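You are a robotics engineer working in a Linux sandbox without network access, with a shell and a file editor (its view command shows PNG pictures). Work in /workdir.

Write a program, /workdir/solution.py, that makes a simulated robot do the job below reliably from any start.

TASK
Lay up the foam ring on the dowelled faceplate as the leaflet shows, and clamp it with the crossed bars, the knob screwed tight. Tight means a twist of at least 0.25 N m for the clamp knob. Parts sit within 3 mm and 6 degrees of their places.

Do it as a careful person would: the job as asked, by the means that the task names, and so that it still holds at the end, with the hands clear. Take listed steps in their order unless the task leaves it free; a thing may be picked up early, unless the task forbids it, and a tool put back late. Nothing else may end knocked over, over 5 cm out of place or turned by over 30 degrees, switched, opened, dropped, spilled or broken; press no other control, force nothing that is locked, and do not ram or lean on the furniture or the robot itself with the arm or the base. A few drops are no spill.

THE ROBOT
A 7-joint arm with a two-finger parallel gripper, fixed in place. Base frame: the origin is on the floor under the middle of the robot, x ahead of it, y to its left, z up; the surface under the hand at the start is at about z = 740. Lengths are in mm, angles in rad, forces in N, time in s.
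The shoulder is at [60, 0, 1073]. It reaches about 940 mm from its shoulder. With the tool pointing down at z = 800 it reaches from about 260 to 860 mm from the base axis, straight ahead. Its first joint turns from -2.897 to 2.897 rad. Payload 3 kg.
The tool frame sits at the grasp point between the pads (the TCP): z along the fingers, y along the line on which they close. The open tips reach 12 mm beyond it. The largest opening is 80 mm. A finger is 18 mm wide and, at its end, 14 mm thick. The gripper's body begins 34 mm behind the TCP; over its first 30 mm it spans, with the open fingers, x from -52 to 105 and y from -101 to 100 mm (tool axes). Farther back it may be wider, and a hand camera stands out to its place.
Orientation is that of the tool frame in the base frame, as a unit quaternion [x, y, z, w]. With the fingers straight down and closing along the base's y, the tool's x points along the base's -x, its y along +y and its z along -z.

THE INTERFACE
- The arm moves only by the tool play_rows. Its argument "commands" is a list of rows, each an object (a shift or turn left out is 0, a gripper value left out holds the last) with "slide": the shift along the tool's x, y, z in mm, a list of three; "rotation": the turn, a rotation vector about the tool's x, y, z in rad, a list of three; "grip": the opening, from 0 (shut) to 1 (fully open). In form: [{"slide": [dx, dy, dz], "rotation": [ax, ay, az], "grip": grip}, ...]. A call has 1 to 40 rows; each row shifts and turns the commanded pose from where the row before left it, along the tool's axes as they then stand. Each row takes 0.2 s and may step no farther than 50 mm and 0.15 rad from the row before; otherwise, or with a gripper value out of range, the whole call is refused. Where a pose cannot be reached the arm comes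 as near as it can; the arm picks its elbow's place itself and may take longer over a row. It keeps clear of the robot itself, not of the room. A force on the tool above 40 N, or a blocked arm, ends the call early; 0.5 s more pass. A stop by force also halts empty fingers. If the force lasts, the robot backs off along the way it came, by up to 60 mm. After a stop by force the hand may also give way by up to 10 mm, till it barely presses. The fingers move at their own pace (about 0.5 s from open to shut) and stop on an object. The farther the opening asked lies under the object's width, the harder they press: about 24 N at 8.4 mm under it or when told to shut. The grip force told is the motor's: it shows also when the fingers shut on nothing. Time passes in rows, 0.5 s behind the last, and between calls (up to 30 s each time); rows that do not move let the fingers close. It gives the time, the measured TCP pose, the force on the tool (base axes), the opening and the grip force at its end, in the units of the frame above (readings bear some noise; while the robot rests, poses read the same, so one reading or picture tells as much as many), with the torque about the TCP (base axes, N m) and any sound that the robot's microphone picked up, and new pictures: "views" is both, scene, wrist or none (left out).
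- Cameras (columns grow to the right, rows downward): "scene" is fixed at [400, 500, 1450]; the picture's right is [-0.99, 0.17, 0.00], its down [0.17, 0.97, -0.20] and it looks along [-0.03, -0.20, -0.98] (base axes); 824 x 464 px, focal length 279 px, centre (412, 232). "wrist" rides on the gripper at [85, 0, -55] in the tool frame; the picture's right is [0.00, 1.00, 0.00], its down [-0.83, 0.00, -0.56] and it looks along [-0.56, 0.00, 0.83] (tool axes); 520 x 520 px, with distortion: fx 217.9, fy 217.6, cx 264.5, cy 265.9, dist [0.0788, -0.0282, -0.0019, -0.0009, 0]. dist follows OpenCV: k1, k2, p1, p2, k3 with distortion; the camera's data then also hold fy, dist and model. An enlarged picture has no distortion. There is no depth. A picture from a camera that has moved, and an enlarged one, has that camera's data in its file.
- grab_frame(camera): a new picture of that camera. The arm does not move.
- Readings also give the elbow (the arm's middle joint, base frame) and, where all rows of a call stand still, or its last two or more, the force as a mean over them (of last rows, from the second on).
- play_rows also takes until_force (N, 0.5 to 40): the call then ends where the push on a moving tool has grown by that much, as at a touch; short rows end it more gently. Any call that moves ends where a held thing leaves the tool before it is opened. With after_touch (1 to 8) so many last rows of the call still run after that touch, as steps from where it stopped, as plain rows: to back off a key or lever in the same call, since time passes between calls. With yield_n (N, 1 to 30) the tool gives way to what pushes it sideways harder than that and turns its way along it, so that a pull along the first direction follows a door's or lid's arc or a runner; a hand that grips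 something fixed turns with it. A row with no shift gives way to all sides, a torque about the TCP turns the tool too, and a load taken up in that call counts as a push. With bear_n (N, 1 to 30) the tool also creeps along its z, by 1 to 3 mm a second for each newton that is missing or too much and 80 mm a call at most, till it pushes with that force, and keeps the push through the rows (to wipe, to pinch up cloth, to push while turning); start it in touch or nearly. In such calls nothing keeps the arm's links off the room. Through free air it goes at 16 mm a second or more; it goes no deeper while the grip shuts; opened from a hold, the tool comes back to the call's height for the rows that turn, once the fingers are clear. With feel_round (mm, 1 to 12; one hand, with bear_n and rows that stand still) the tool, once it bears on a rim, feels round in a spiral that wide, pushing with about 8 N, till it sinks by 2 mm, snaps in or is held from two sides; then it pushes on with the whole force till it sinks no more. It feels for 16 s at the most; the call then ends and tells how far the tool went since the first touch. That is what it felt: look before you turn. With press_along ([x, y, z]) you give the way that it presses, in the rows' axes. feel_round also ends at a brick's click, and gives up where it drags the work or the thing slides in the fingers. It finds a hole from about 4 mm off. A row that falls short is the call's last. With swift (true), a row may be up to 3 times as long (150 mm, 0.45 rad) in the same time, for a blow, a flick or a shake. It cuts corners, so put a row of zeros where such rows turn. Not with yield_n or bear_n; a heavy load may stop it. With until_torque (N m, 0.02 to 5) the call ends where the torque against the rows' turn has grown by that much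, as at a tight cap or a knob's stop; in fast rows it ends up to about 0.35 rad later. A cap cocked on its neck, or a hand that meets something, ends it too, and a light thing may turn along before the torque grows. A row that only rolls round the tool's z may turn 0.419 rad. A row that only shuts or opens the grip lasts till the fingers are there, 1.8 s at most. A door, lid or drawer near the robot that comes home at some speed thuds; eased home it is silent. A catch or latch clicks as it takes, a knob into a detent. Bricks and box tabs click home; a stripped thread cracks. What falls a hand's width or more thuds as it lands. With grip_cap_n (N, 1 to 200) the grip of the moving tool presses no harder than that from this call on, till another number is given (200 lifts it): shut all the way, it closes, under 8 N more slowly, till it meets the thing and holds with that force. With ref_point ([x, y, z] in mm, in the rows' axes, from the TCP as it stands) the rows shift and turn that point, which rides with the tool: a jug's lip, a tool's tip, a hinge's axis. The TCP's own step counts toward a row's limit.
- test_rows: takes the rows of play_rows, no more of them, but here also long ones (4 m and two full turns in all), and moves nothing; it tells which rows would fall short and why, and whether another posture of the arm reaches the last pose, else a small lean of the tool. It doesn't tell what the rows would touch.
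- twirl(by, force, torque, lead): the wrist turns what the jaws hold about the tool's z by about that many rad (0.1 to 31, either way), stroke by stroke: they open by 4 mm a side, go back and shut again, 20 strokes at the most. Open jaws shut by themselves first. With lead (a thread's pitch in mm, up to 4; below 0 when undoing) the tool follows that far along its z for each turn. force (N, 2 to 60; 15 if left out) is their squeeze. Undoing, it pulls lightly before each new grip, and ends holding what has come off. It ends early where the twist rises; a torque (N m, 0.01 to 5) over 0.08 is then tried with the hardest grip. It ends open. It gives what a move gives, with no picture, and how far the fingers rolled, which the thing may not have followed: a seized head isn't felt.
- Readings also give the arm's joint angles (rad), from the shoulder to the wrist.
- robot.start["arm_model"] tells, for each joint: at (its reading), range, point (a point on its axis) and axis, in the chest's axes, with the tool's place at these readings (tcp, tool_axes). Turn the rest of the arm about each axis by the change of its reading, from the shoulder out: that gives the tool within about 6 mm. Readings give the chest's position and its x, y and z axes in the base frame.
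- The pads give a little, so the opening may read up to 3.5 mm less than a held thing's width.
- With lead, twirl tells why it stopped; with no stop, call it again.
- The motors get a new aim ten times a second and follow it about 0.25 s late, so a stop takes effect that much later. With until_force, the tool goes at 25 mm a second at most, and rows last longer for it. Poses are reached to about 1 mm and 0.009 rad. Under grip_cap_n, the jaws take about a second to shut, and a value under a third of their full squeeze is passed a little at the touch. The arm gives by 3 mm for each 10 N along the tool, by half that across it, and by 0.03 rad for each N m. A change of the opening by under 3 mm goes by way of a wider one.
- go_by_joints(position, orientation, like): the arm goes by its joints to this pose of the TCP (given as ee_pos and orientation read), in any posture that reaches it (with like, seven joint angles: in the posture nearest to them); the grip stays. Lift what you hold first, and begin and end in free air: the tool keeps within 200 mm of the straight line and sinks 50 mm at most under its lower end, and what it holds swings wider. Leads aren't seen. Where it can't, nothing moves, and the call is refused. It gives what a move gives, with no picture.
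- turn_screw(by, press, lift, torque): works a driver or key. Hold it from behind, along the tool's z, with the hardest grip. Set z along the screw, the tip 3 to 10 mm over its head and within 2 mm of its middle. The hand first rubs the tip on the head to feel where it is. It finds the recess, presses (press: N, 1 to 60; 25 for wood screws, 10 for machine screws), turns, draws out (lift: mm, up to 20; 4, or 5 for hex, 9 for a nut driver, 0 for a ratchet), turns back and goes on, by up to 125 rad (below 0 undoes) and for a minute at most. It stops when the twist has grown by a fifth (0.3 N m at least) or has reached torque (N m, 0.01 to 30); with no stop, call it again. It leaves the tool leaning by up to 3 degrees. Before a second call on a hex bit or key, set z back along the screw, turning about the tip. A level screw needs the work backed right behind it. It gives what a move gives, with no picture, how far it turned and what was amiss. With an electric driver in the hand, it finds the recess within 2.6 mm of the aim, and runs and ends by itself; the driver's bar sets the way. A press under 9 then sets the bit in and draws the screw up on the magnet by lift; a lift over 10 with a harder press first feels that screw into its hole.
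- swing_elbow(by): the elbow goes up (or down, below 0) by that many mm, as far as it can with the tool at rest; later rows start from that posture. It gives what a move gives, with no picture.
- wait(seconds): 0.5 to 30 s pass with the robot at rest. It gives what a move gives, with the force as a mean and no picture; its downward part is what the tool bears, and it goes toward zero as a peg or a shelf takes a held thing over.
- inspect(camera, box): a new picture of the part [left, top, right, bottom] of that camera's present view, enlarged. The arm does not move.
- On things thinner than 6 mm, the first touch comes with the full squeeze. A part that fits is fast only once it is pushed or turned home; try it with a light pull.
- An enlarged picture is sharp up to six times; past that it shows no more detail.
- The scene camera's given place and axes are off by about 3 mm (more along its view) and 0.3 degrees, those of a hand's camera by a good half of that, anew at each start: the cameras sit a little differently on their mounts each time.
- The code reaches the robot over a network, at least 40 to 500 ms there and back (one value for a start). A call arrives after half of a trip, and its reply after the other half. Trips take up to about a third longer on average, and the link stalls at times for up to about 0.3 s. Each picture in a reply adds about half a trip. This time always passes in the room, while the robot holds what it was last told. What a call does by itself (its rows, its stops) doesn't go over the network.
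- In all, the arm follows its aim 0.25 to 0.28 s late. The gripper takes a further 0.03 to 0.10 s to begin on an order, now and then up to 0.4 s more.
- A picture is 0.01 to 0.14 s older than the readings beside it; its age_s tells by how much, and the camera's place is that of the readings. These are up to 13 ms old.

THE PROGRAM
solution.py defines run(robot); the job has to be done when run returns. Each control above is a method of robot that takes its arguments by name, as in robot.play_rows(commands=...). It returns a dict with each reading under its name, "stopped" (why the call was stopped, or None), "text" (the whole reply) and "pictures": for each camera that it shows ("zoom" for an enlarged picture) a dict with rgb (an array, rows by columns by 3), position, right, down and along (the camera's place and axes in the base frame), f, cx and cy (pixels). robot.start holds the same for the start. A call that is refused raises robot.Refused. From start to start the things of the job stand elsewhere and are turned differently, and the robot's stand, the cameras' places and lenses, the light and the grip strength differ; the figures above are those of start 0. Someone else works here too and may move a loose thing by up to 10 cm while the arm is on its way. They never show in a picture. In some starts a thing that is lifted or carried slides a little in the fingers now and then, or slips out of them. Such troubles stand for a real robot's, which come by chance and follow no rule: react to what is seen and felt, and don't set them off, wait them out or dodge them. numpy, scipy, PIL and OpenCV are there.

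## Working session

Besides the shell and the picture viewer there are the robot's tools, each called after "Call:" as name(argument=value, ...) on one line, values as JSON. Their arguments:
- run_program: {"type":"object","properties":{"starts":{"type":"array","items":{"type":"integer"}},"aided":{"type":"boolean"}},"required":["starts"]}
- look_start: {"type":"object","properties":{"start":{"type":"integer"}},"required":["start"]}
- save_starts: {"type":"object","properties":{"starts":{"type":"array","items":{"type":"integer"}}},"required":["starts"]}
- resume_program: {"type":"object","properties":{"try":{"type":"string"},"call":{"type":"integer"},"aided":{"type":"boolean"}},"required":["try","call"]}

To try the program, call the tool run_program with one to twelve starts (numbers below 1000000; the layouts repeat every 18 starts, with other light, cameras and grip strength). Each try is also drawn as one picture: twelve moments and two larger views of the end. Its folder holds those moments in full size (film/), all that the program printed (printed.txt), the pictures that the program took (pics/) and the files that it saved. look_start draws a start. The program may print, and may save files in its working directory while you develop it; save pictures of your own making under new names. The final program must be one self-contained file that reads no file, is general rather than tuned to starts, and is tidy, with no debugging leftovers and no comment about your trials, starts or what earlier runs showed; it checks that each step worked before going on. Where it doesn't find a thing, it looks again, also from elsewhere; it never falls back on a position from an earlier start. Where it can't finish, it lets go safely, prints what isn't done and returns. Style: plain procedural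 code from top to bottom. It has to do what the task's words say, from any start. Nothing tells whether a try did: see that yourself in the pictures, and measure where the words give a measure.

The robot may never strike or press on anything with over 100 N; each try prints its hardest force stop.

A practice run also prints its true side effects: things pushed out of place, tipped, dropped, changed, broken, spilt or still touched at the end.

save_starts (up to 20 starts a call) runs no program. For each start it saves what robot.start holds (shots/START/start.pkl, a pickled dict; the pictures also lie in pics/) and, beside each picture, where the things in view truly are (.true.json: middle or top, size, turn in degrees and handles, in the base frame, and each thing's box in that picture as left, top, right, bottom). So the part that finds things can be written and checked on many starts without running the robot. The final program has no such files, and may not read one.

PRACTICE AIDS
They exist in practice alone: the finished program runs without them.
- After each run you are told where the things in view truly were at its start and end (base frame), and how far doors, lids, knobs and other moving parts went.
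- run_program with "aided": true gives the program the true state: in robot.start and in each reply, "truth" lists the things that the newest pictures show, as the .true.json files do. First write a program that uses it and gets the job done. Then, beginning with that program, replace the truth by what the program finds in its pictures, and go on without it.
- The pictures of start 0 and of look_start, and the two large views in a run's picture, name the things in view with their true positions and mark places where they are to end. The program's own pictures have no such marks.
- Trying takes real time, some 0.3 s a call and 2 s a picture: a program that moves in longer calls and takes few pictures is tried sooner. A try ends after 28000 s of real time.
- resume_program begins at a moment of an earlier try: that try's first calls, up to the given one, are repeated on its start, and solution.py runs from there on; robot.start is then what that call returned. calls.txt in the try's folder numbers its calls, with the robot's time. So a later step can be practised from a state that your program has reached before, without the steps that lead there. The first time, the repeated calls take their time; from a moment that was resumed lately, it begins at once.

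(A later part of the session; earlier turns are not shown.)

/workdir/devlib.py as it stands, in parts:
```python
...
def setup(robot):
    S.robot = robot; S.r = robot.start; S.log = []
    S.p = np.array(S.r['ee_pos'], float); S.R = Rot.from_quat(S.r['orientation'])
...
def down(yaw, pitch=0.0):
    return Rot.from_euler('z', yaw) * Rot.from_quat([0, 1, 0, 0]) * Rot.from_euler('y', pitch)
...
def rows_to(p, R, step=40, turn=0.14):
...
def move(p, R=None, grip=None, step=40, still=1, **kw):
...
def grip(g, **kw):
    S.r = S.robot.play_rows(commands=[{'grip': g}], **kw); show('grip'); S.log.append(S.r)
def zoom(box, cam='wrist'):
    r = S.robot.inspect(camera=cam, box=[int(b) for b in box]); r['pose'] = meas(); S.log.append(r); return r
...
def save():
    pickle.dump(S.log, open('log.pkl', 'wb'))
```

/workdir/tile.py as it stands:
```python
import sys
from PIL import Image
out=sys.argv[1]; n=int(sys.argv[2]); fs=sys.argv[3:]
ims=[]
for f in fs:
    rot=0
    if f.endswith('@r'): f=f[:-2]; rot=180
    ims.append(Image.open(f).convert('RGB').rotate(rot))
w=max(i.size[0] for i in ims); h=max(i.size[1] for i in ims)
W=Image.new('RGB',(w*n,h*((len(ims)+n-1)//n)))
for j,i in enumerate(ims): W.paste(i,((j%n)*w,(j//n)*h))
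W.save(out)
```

View /workdir/pics/a.png

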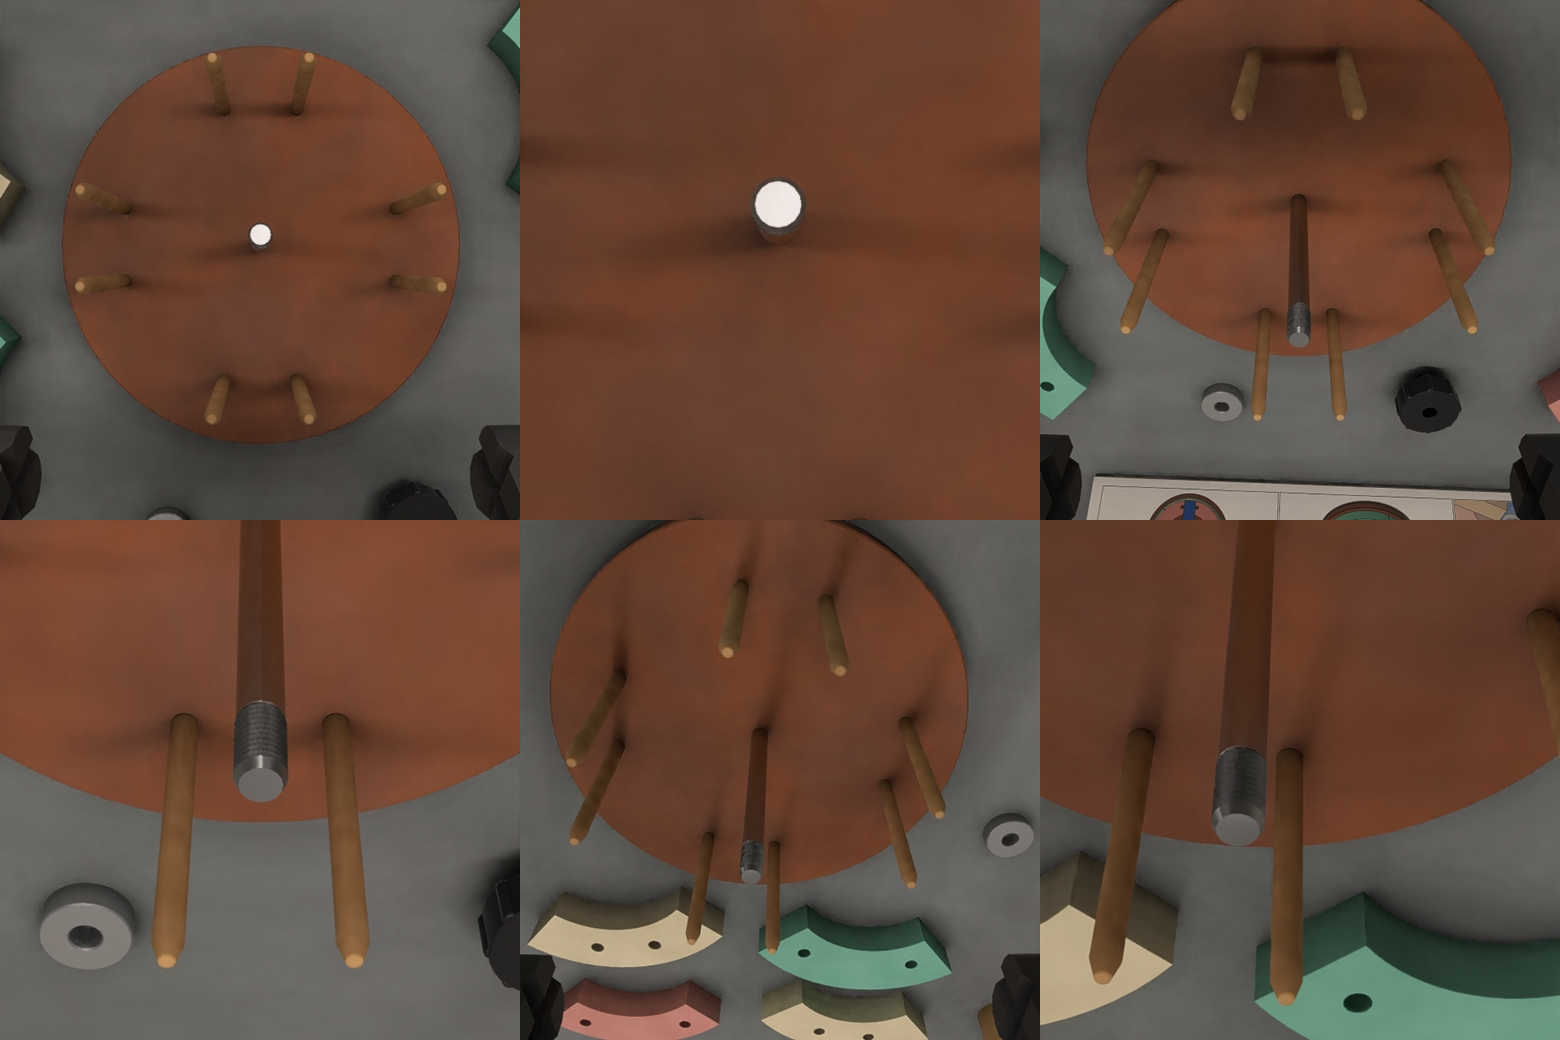

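View /workdir/pics/b.png

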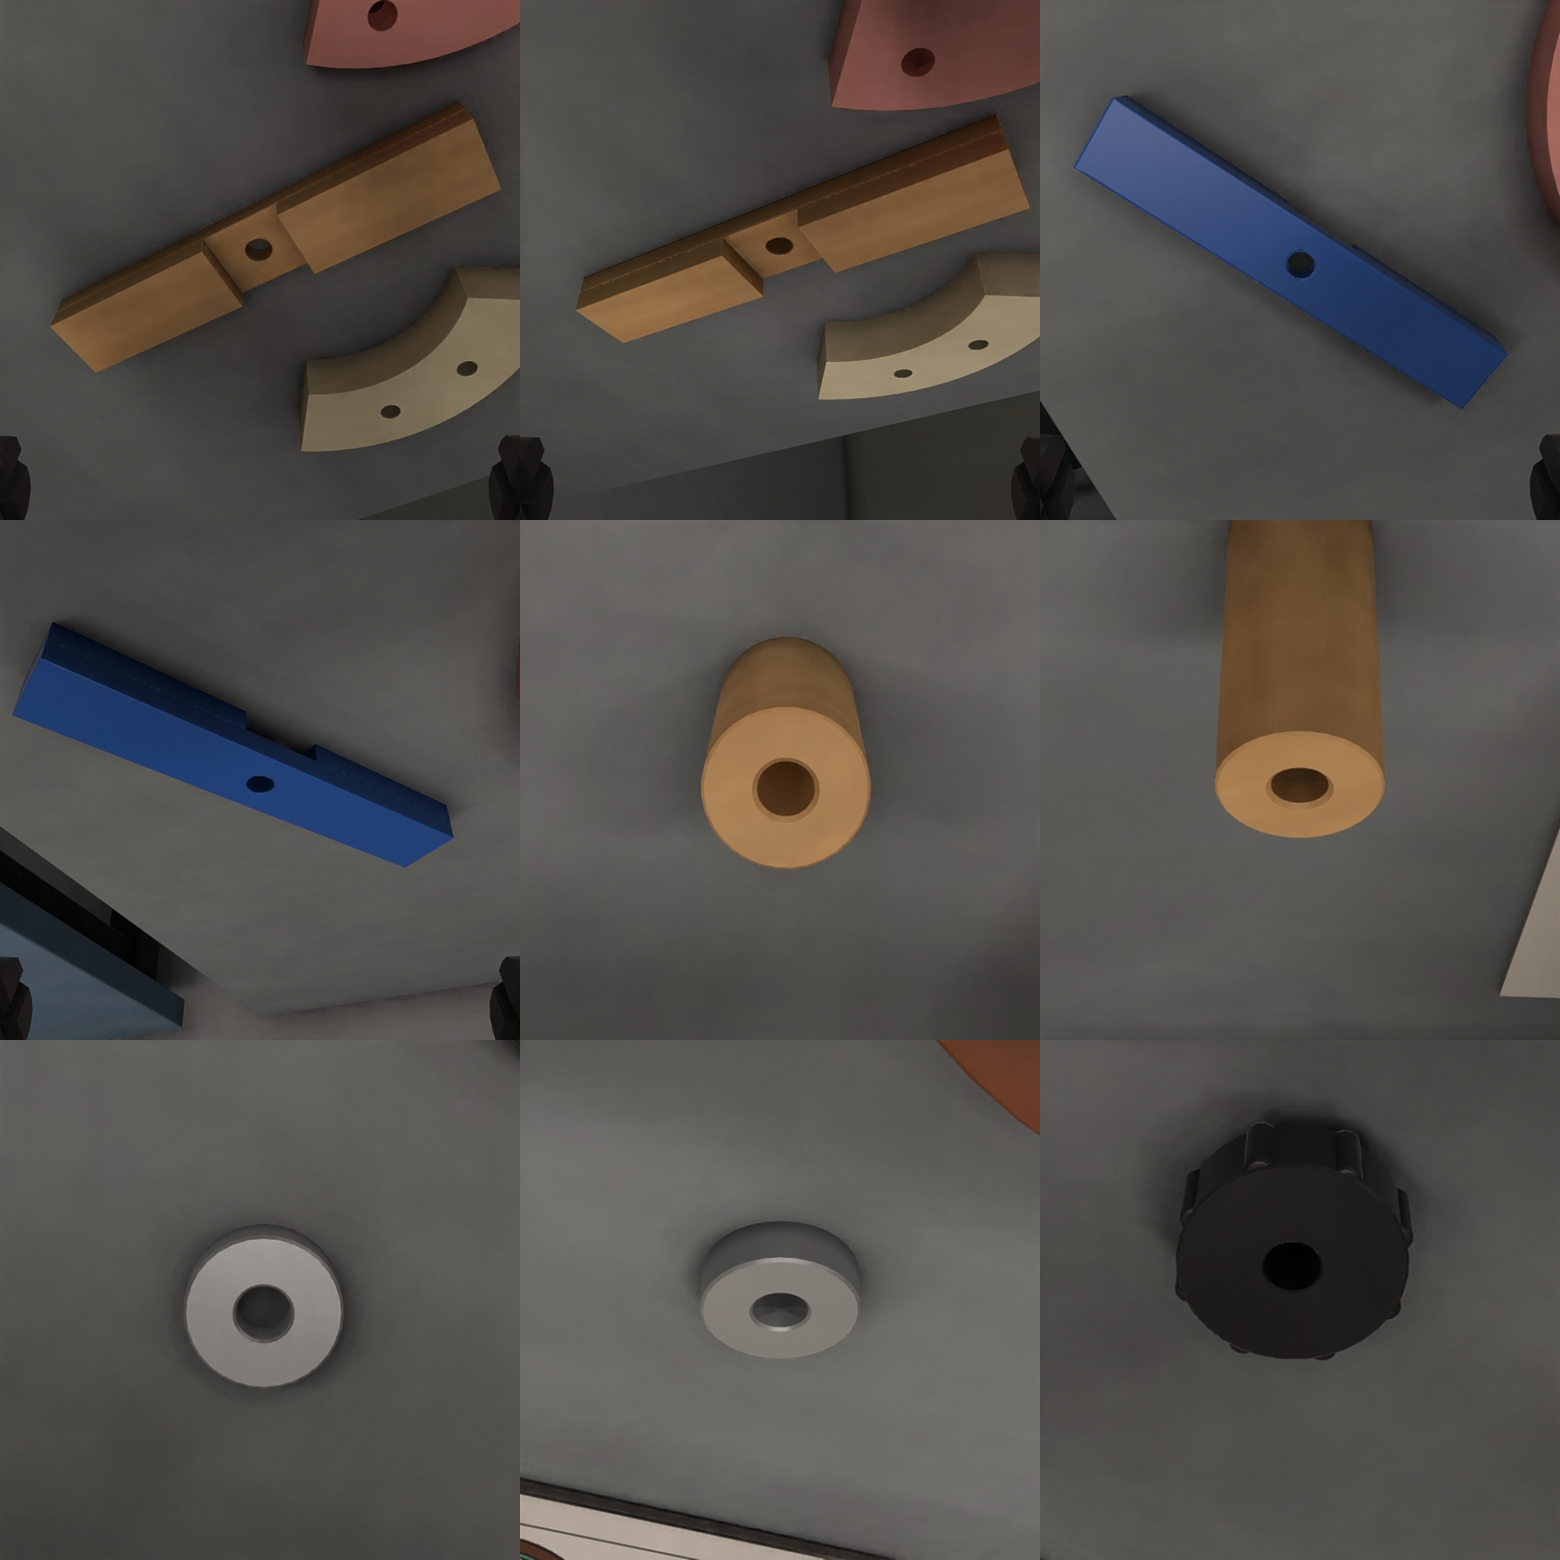

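```bash
cd /workdir; cat > m1.py <<'EOF'
import pickle,numpy as np,cv2
from scipy.optimize import least_squares
from scipy.spatial.transform import Rotation as Rot
np.set_printoptions(precision=3,suppress=True,linewidth=160)
L=pickle.load(open('runs/004_start14/log.pkl','rb'))
Z=[r for r in L if 'pose' in r]
for r in Z[:4]:
    p=r['pictures']['zoom']; print({k:v for k,v in p.items() if k!='rgb'}, r.keys())
    P,R=r['pose']; print(R.inv().apply(p['position']-P), R.inv().apply([p['right'],p['down'],p['along']]))
EOF
python3 m1.py; P=runs/004_start14/pics; fs=($(ls $P/*zoom.png)); python3 tile.py pics/a.png 3 ${fs[@]:14:6}
```

```text
{'position': array([ 432.6,  258.8, 1110.5]), 'right': array([-0.   ,  1.   , -0.005]), 'down': array([ 1.   ,  0.   , -0.001]), 'along': array([-0.001, -0.005, -1.   ]), 'f': 583.6, 'cx': 257.0, 'cy': 261.7, 'age_s': 0.023} dict_keys(['stopped', 'text', '2.68 times; it has an f, cx and cy of its own', 'pictures', 'pose'])
[ 85.161  -1.    -55.781] [[ 0.001  1.    -0.001]
 [-0.827  0.    -0.562]
 [-0.562  0.002  0.827]]
{'position': array([ 432.6,  258.8, 1110.6]), 'right': array([ 0.   ,  1.   , -0.004]), 'down': array([ 1.   , -0.   , -0.001]), 'along': array([-0.001, -0.004, -1.   ]), 'f': 1319.0, 'cx': 250.6, 'cy': 265.2, 'age_s': 0.023} dict_keys(['stopped', 'text', '6.05 times; it has an f, cx and cy of its own', 'pictures', 'pose'])
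[ 85.217  -1.001 -55.864] [[ 0.001  1.    -0.002]
 [-0.828 -0.    -0.561]
 [-0.561  0.002  0.828]]
{'position': array([ 268.9,  258.7, 1060.4]), 'right': array([ 0.002,  1.   , -0.   ]), 'down': array([ 0.828, -0.002,  0.561]), 'along': array([ 0.561, -0.001, -0.828]), 'f': 582.8, 'cx': 257.0, 'cy': 270.7, 'age_s': 0.025} dict_keys(['stopped', 'text', '2.67 times; it has an f, cx and cy of its own', 'pictures', 'pose'])
[ 84.61  -0.68 -55.43] [[ 0.     1.    -0.002]
 [-0.827 -0.001 -0.562]
 [-0.562  0.002  0.827]]
{'position': array([ 269.1,  258.7, 1060.4]), 'right': array([ 0.002,  1.   , -0.   ]), 'down': array([ 0.828, -0.001,  0.56 ]), 'along': array([ 0.56 , -0.001, -0.828]), 'f': 1321.6, 'cx': 256.6, 'cy': 108.4, 'age_s': 0.028} dict_keys(['stopped', 'text', '6.07 times; it has an f, cx and cy of its own', 'pictures', 'pose'])
[ 84.41  -0.68 -55.43] [[ 0.     1.    -0.002]
 [-0.827 -0.001 -0.562]
 [-0.562  0.002  0.827]]
```

View /workdir/pics/a.png

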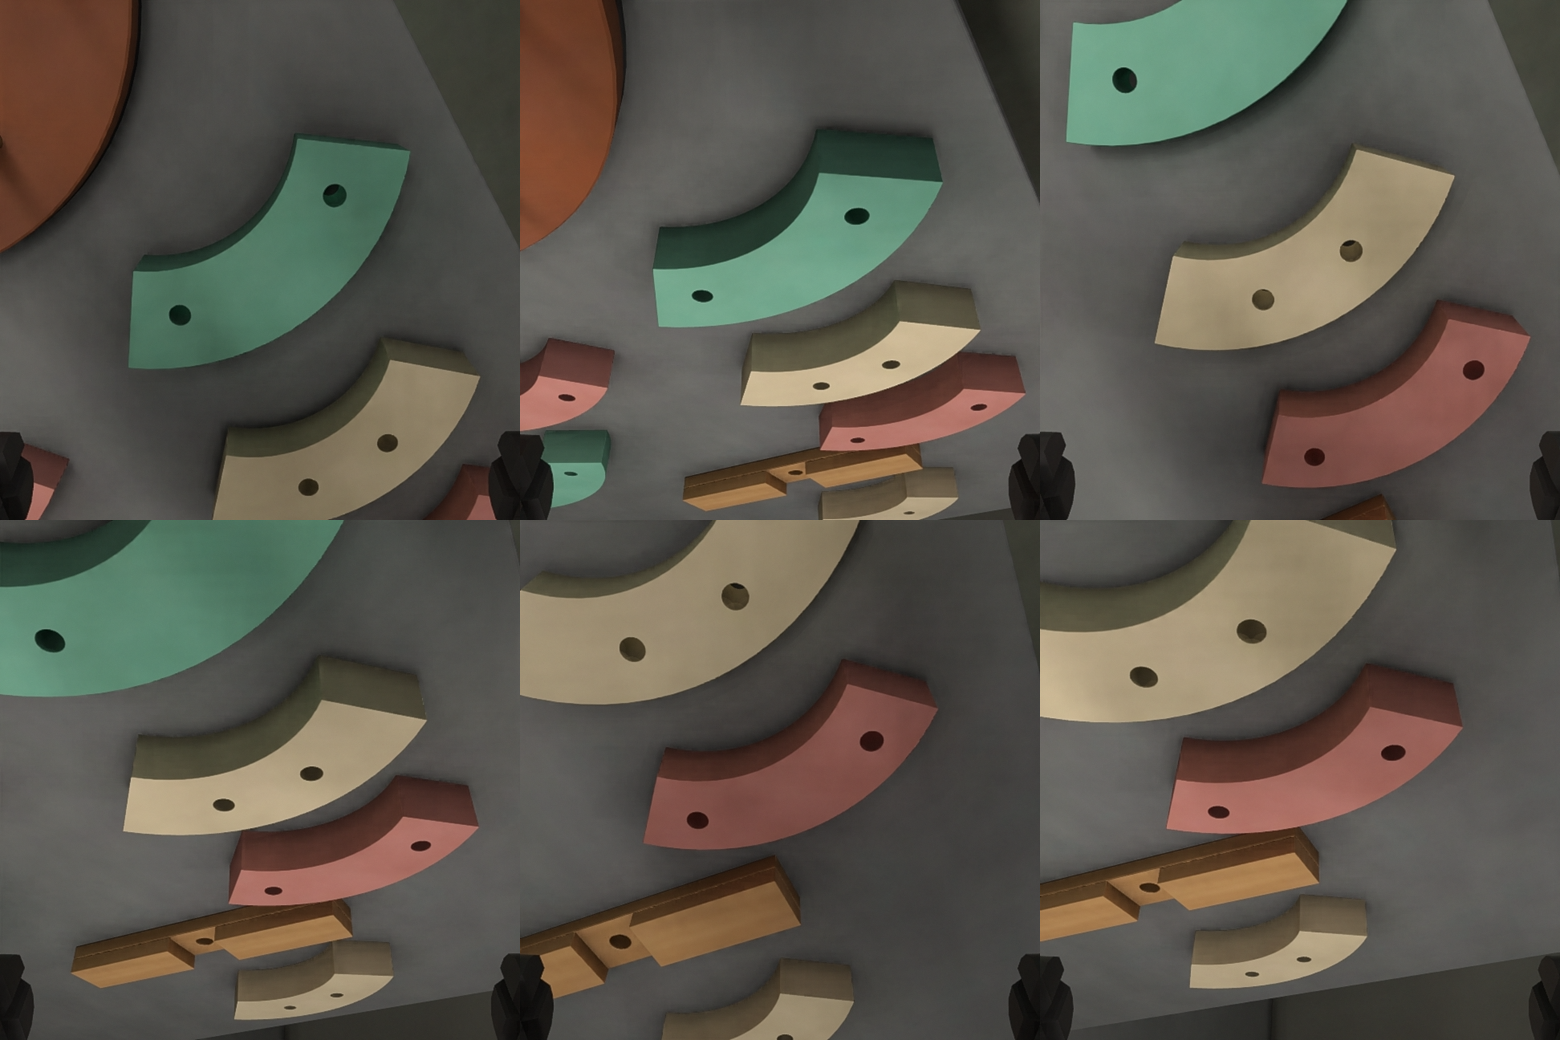

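```bash
cd /workdir; cat > m1.py <<'EOF'
import pickle,numpy as np,cv2
from scipy.optimize import least_squares
from scipy.spatial.transform import Rotation as Rot
from scipy import ndimage as ni
np.set_printoptions(precision=3,suppress=True,linewidth=160)
L=pickle.load(open('runs/004_start14/log.pkl','rb'))
Z=[r['pictures']['zoom'] for r in L if 'pose' in r]
def proj(p,X,e=np.zeros(6)):
    A=np.array([p['right'],p['down'],p['along']]); A=Rot.from_matrix(A).as_matrix()
    q=(X-p['position'])@A.T
    q=Rot.from_rotvec(e[3:]).apply(q-e[:3])
    return np.stack([p['cx']+p['f']*q[...,0]/q[...,2],p['cy']+p['f']*q[...,1]/q[...,2]],-1)
def tips(x):
    a=np.radians([k*90+s*x[5] for k in range(4) for s in(-1,1)])+x[2]
    return np.c_[x[0]+x[4]*np.cos(a),x[1]+x[4]*np.sin(a),np.full(8,x[3])]
x=np.array([432,260,0,845,85,15.])
obs=[]
def blobs(p):
    g=p['rgb'].astype(float); y=g[...,0]+g[...,1]-g[...,2]*1.3
    d=ni.gaussian_filter(y,2.5)-ni.gaussian_filter(y,6)
    m=(d==ni.maximum_filter(d,15))&(d>6)
    out=[]
    for v,u in zip(*np.nonzero(m)):
        if min(u,v)<12 or max(u,v)>507: continue
        w=y[v-10:v+11,u-10:u+11]; pk=ni.gaussian_filter(y,1.5)[v,u]
        lab,_=ni.label(w>pk*0.88); mk=lab==lab[10,10]
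        c=ni.center_of_mass(mk); out.append((u-10+c[1],v-10+c[0],mk.sum(),d[v,u]))
    return np.array(out)
B=[blobs(Z[i]) for i in range(0,14,2)]
for thr in (25,12,5,3):
    obs=[]
    for j,i in enumerate(range(0,14,2)):
        uv=proj(Z[i],tips(x),x[6:] if len(x)>6 else np.zeros(6))
        for k in range(8):
            d=np.hypot(*(B[j][:,:2]-uv[k]).T); 
            if d.min()<thr: obs.append((i,k,B[j][d.argmin(),:2]))
    def res(x):
        T=tips(x); return np.concatenate([proj(Z[i],T[k],x[6:])-uv for i,k,uv in obs])
    if len(x)==6: x=np.r_[x,np.zeros(6)]
    s=least_squares(res,x,loss='soft_l1',f_scale=0.5); x=s.x
    print(len(obs),x,np.std(s.fun), np.sqrt(np.diag(np.linalg.inv(s.jac.T@s.jac)))*0.5)
for i in range(0,14,2):
    print(i,np.mean([proj(Z[i],tips(x)[k],x[6:])-uv for ii,k,uv in obs if ii==i],0))
np.save('cal14.npy',x)
ims=[]
for i in (1,2,3,12,13,4):
    im=cv2.resize(Z[i]['rgb'],None,fx=1,fy=1).copy()
    for z in (758,860,870,880,890):
        uv=proj(Z[i],np.array([[x[0],x[1],z]]),x[6:])[0]
        cv2.circle(im,tuple(int(round(t)) for t in uv),1,(0,255,0),-1); cv2.putText(im,str(z),(int(uv[0])+30,int(uv[1])),0,0.4,(0,255,0))
    T=tips(x)
    for z in (758,x[3]):
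        T[:,2]=z
        for uv in proj(Z[i],T,x[6:]): cv2.circle(im,tuple(int(round(t)) for t in uv),1,(0,255,255),-1)
    ims.append(im)
cv2.imwrite('pics/a.png',np.vstack([np.hstack(ims[:3]),np.hstack(ims[3:])])[...,::-1])
EOF
python3 m1.py
```

```text
44 [428.348 259.047   0.009 836.483  71.324  14.947   2.489  -3.238  52.18    0.01    0.012   0.014] 9.363072019785871 [ 0.331  0.452  0.017  1.55   5.857  0.072  1.982  1.845 19.747  0.008  0.008  0.016]
29 [429.016 259.712   0.013 839.864  78.972  15.014  -0.664   0.325  26.905   0.     -0.005   0.011] 4.353595191467731 [ 0.504  0.175  0.02   2.412  9.135  0.055  2.449  1.393 30.61   0.005  0.01   0.018]
14 [  377.197   289.823     0.039  1493.019  2554.483    15.035  -163.501    45.651 -8210.323     0.001    -0.021     0.034] 1.3651139384301463 [   801.249    460.176      0.018   9928.43   37613.056      0.06    2403.328    687.673 125183.431      0.003      0.01       0.016]
11 [  -560278.795    332809.744         0.048   6112474.171  22161381.814        15.01   -1689923.446    634397.638 -74045217.219        -0.001        -0.026
         0.042] 0.2289823046120491 [1.178e+10 6.986e+09 1.477e-02 1.284e+11 4.656e+11 5.870e-02 3.550e+10 1.333e+10 1.556e+12 2.959e-03 7.822e-03 1.290e-02]
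0 [0.761 0.015]
2 [-0.064  0.007]
4 nan
6 nan
8 [-0.047 -0.052]
10 nan
12 nan
numpy/_core/fromnumeric.py:3860: RuntimeWarning: Mean of empty slice.
  return _methods._mean(a, axis=axis, dtype=dtype,
numpy/_core/_methods.py:144: RuntimeWarning: invalid value encountered in scalar divide
  ret = ret.dtype.type(ret / rcount)
```

View /workdir/pics/a.png

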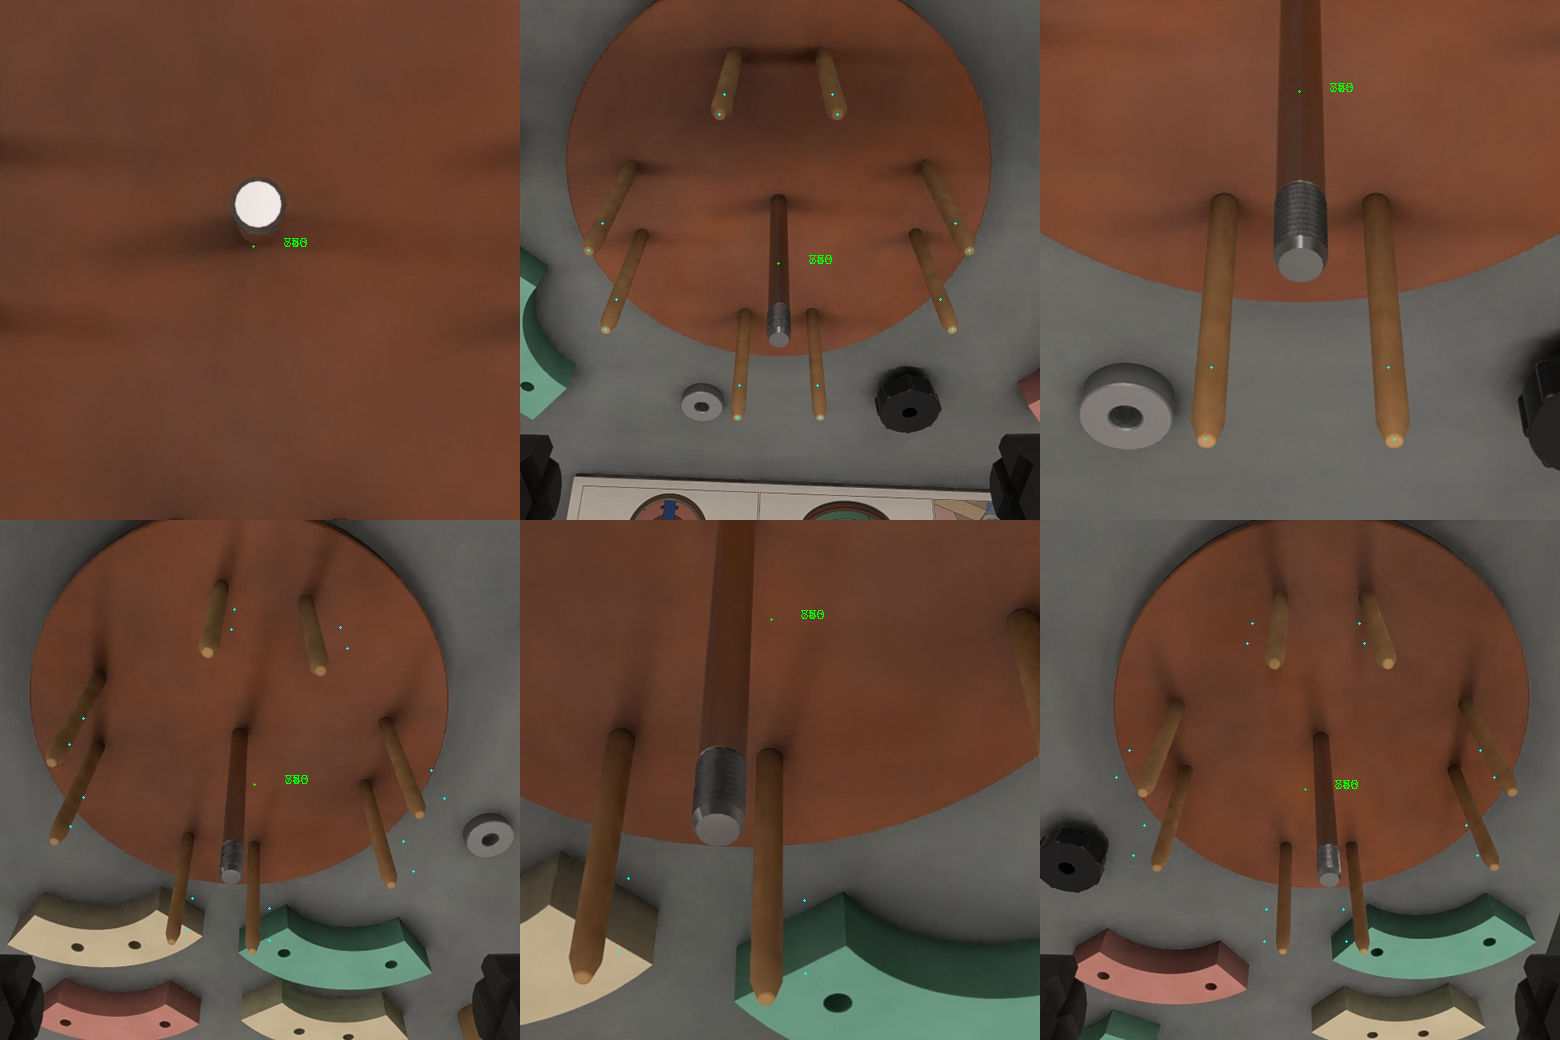

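```bash
cd /workdir; python3 - <<'EOF'
s=open('m1.py').read()
s=s.replace("for thr in (25,12,5,3):","""import itertools
best=None
for c in itertools.product(range(420,442,3),range(254,266,3),[0.0],range(840,866,3),range(80,92,2),[15]):
    c=np.array(c,float);T=tips(c);sc=0
    for j,i in enumerate(range(0,14,2)):
        uv=proj(Z[i],T); sc+=np.minimum(np.linalg.norm(uv[:,None]-B[j][None,:,:2],axis=2).min(1),15).sum()
    if best is None or sc<best[0]: best=(sc,c)
x=best[1]; print(best)
for thr in (12,8,5,3):""")
s=s.replace("return np.concatenate([proj(Z[i],T[k],x[6:])-uv for i,k,uv in obs])","return np.concatenate([proj(Z[i],T[k],x[6:])-uv for i,k,uv in obs]+[x[6:9]/4,x[9:]/0.008])")
open('m1.py','w').write(s)
EOF
python3 m1.py
```

```text
(np.float64(187.89373805176038), array([420., 260.,   0., 852.,  82.,  15.]))
55 [420.371 259.341  -0.001 851.135  83.302  14.999   0.52   -0.426  -0.485  -0.003   0.001  -0.   ] 0.26633513362659883 [0.088 0.054 0.003 0.261 0.592 0.024 0.462 0.358 2.059 0.001 0.002 0.003]
55 [420.371 259.341  -0.001 851.135  83.303  14.999   0.52   -0.426  -0.485  -0.003   0.001  -0.   ] 0.2663351372963123 [0.088 0.054 0.003 0.261 0.592 0.024 0.462 0.358 2.059 0.001 0.002 0.003]
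55 [420.371 259.341  -0.001 851.135  83.303  14.999   0.52   -0.426  -0.485  -0.003   0.001  -0.   ] 0.26633513126654845 [0.088 0.054 0.003 0.261 0.592 0.024 0.462 0.358 2.059 0.001 0.002 0.003]
55 [420.371 259.341  -0.001 851.135  83.303  14.999   0.52   -0.426  -0.485  -0.003   0.001  -0.   ] 0.26633513126654845 [0.088 0.054 0.003 0.261 0.592 0.024 0.462 0.358 2.059 0.001 0.002 0.003]
0 [ 0.153 -0.249]
2 [-0.016  0.062]
4 [-0.001 -0.522]
6 [-0.26   0.044]
8 [0.15  0.097]
10 [-0.069  0.41 ]
12 [0.039 0.148]
```

View /workdir/pics/a.png

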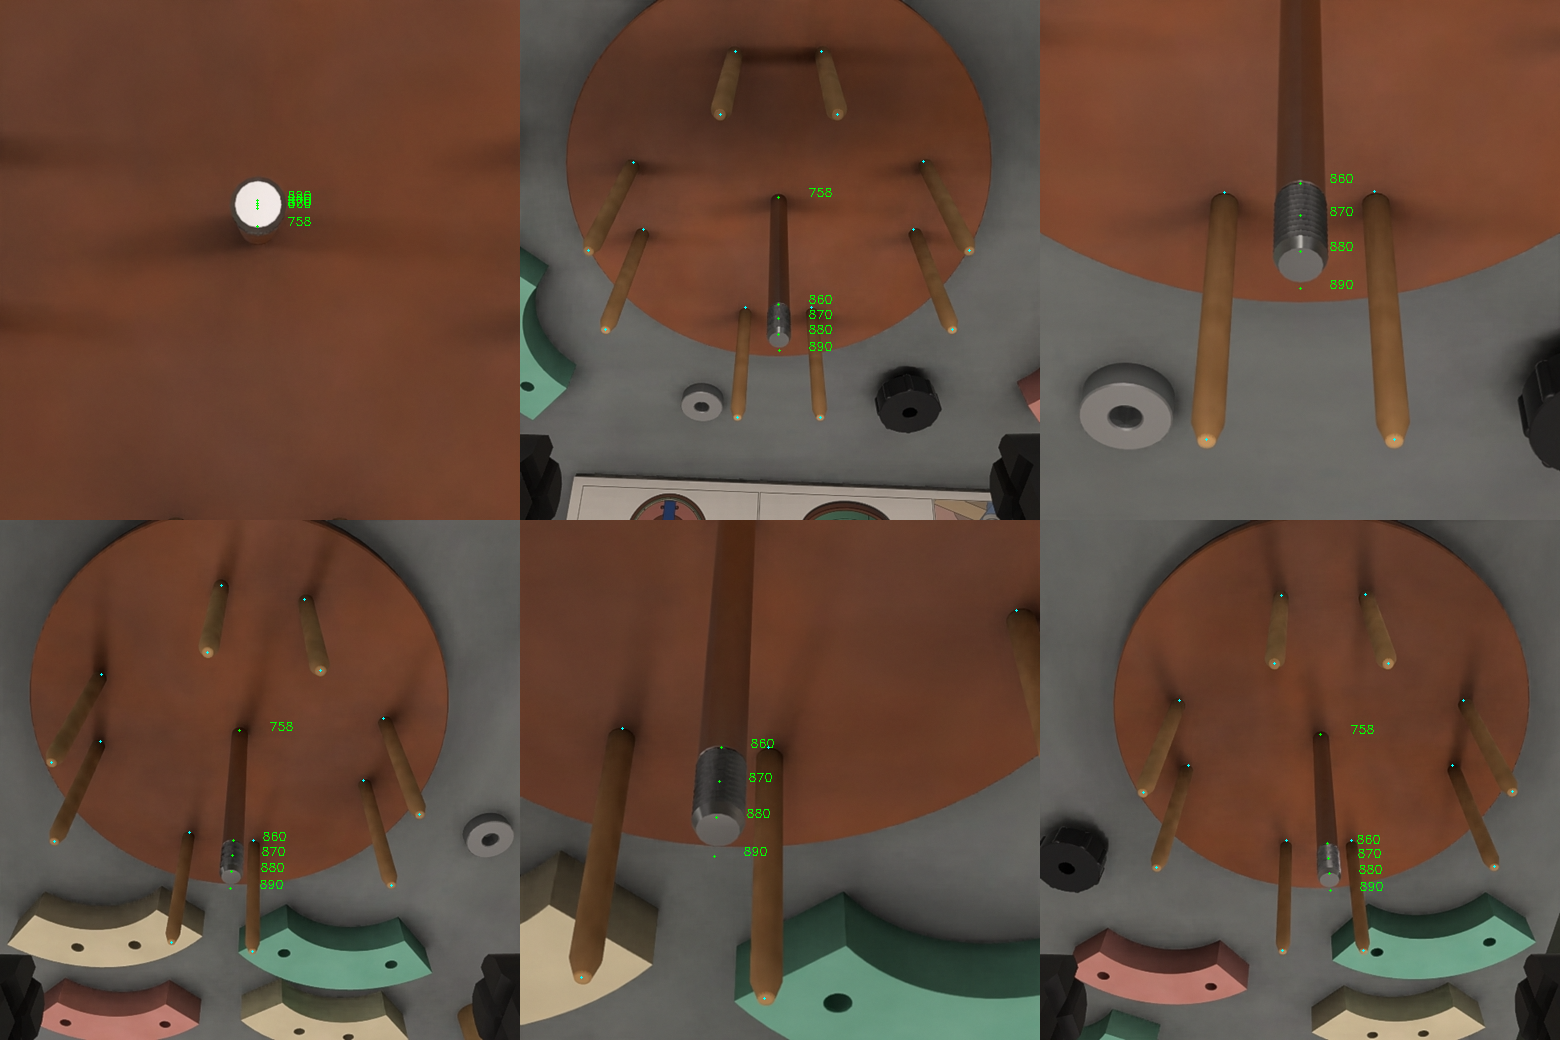

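```bash
cd /workdir; cat devlib.py > solution.py; cat >> solution.py <<'EOF'
def run(robot):
    setup(robot)
    sc = robot.start['pictures']['scene']
    A = np.array([sc['right'], sc['down'], sc['along']])
    def zs(P, half):
        q = A @ (np.array(P) - sc['position']); u, v = sc['cx'] + sc['f'] * q[0] / q[2], sc['cy'] + sc['f'] * q[1] / q[2]
        h = half * sc['f'] / q[2]
        zoom([max(0, u - h * 1.776), max(0, v - h), min(824, u + h * 1.776), min(464, v + h)], 'scene')
    P = np.array([520, -180, 1120.])
    d = P - sc['position']; a = np.arctan2(d[1], d[0])
    for yaw in (a, a - np.pi / 2, a + np.pi / 2):
        move(P, down(yaw)); zs(P + [0, 0, 60], 110)
        if yaw == a:
            grip(0); zs(P + [0, 0, 20], 50); grip(1)
        else:
            zs(P + [0, 0, 20], 50)
    for r in (790, 795, 800, 805):
        rows = rows_to([60 + r, 0, 755], down(0), 2000, 3)
        print(r, robot.test_rows(commands=rows)['text'])
    for r, th in ((860, 0.4), (870, 0.5), (880, 0.6), (885, 0.7), (890, 0.8), (895, 0.8)):
        rows = rows_to([60 + r, 0, 765], down(0, -th), 2000, 3)
        t = robot.test_rows(commands=rows)
        print(r, th, t)
    save()
EOF
```

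```text
(no output)
```

Call:
run_program(starts=[9])

```text
start 9: the program ran to its end; ended at 22 s after 21 calls; force stops 0; side effects: none; picture: runs/005_start9/film.png
truly, at the start (base frame, mm): green foam segment middle [327.0, 391.0, 752.0], turned 53.0 degrees; green foam segment middle [391.0, 578.0, 752.0], turned 43.0 degrees; green foam segment middle [736.0, -31.0, 752.0], turned -145.0 degrees; green foam segment middle [718.0, 251.0, 752.0], turned -136.0 degrees; cream foam segment middle [252.0, 468.0, 752.0], turned 51.0 degrees; cream foam segment middle [375.0, 685.0, 752.0], turned -132.0 degrees; cream foam segment middle [584.0, 139.0, 752.0], turned -136.0 degrees; cream foam segment middle [793.0, 189.0, 752.0], turned -128.0 degrees; pink foam segment middle [92.0, 666.0, 752.0], turned -165.0 degrees; pink foam segment middle [463.0, 517.0, 752.0], turned 57.0 degrees; pink foam segment middle [657.0, 75.0, 752.0], turned -132.0 degrees; pink foam segment middle [870.0, 107.0, 752.0], turned -115.0 degrees; centre prop middle [636.0, 472.0, 777.0], turned -124.0 degrees; plain clamp bar middle [222.0, 636.0, 750.0], turned 42.0 degrees; blue clamp bar middle [920.0, -38.0, 750.0], turned 73.0 degrees; thick washer middle [553.0, 583.0, 745.0], turned 36.0 degrees
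truly, at the end (base frame, mm): green foam segment middle [327.0, 391.0, 752.0], turned 53.0 degrees; green foam segment middle [391.0, 578.0, 752.0], turned 43.0 degrees; green foam segment middle [736.0, -31.0, 752.0], turned -145.0 degrees; green foam segment middle [718.0, 251.0, 752.0], turned -136.0 degrees; cream foam segment middle [252.0, 468.0, 752.0], turned 51.0 degrees; cream foam segment middle [375.0, 685.0, 752.0], turned -132.0 degrees; cream foam segment middle [584.0, 139.0, 752.0], turned -136.0 degrees; cream foam segment middle [793.0, 189.0, 752.0], turned -128.0 degrees; pink foam segment middle [92.0, 666.0, 752.0], turned -165.0 degrees; pink foam segment middle [463.0, 517.0, 752.0], turned 57.0 degrees; pink foam segment middle [657.0, 75.0, 752.0], turned -132.0 degrees; pink foam segment middle [870.0, 107.0, 752.0], turned -115.0 degrees; centre prop middle [636.0, 472.0, 777.0], turned -124.0 degrees; plain clamp bar middle [222.0, 636.0, 750.0], turned 42.0 degrees; blue clamp bar middle [920.0, -38.0, 750.0], turned 73.0 degrees; thick washer middle [553.0, 583.0, 745.0], turned 36.0 degrees
move t 2.8 pos [ 519.4 -180.1 1118.3] err [-0.6 -0.1 -1.7] [0.     0.     0.0034] F [0.4, -0.1, 0.5] T [0.01, -0.01, 0.01] op 80.0 0.1 None
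grip t 4.8 pos [ 519.4 -180.1 1118.3] err [-0.6 -0.1 -1.7] [-0.0016 -0.0011  0.0034] F [0.7, 0.4, 0.6] T [-0.05, -0.02, 0.0] op 0.0 23.7 None
grip t 7.0 pos [ 519.4 -180.1 1118.3] err [-0.6 -0.1 -1.7] [-0.0016 -0.0011  0.0034] F [0.1, 0.2, -0.1] T [-0.03, 0.01, -0.01] op 80.0 0.2 None
move t 10.5 pos [ 520.2 -180.1 1119.7] err [ 0.2 -0.1 -0.3] [-0.0004 -0.002   0.0009] F [0.0, 0.4, 0.5] T [-0.01, -0.02, 0.04] op 80.0 0.0 None
move t 17.3 pos [ 520.7 -180.7 1119.2] err [ 0.7 -0.7 -0.8] [-0.0023 -0.0016  0.0028] F [0.3, 0.2, -0.8] T [-0.04, -0.03, -0.01] op 80.0 0.0 None
790 every row is in reach
795 every row is in reach
800 every row is in reach
805 would fall short: row 1 (row 1: the arm is stretched; short by 7.0 mm and 0.035 rad; no clear posture reaches the last pose from here; it does with the tool turned by [0.0, -0.524, 0.0] rad about the base axes)
860 0.4 {'stopped': None, 'text': 'every row is in reach', 'every row is in reach': '', 'pictures': {}}
870 0.5 {'stopped': None, 'text': 'every row is in reach', 'every row is in reach': '', 'pictures': {}}
880 0.6 {'stopped': None, 'text': 'every row is in reach', 'every row is in reach': '', 'pictures': {}}
885 0.7 {'stopped': None, 'text': 'every row is in reach', 'every row is in reach': '', 'pictures': {}}
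890 0.8 {'stopped': None, 'text': 'every row is in reach', 'every row is in reach': '', 'pictures': {}}
895 0.8 {'stopped': None, 'text': 'every row is in reach', 'every row is in reach': '', 'pictures': {}}
```

```bash
cd /workdir; P=runs/005_start9/pics; fs=($(ls $P/*zoom.png)); python3 tile.py pics/a.png 2 ${fs[@]}; python3 -c "
import pickle,numpy as np
np.set_printoptions(precision=2,suppress=True)
d=pickle.load(open('shots/4/start.pkl','rb'))['arm_model']
P=np.array(d['point']);print(P,d['tcp'],d['at'])
print(np.linalg.norm(P[3]-P[0]),np.linalg.norm(P[4]-P[3]),np.linalg.norm(P[6]-P[4]))
"
```

```text
[[ 60.    0.    0. ]
 [ 60.    0.    0. ]
 [ 13.1  -0.8 312.5]
 [ 94.7   1.2 324.7]
 [467.9  10.3 202.6]
 [467.9  10.3 202.6]
 [555.9  12.3  95.6]] [555.8, 12.3, -4.4] [0.01641, -0.14888, 0.0082, 2.24746, 0.0014, 1.04301, 0.02391]
326.55109860479723 392.77151118684765 138.55323886506588
```

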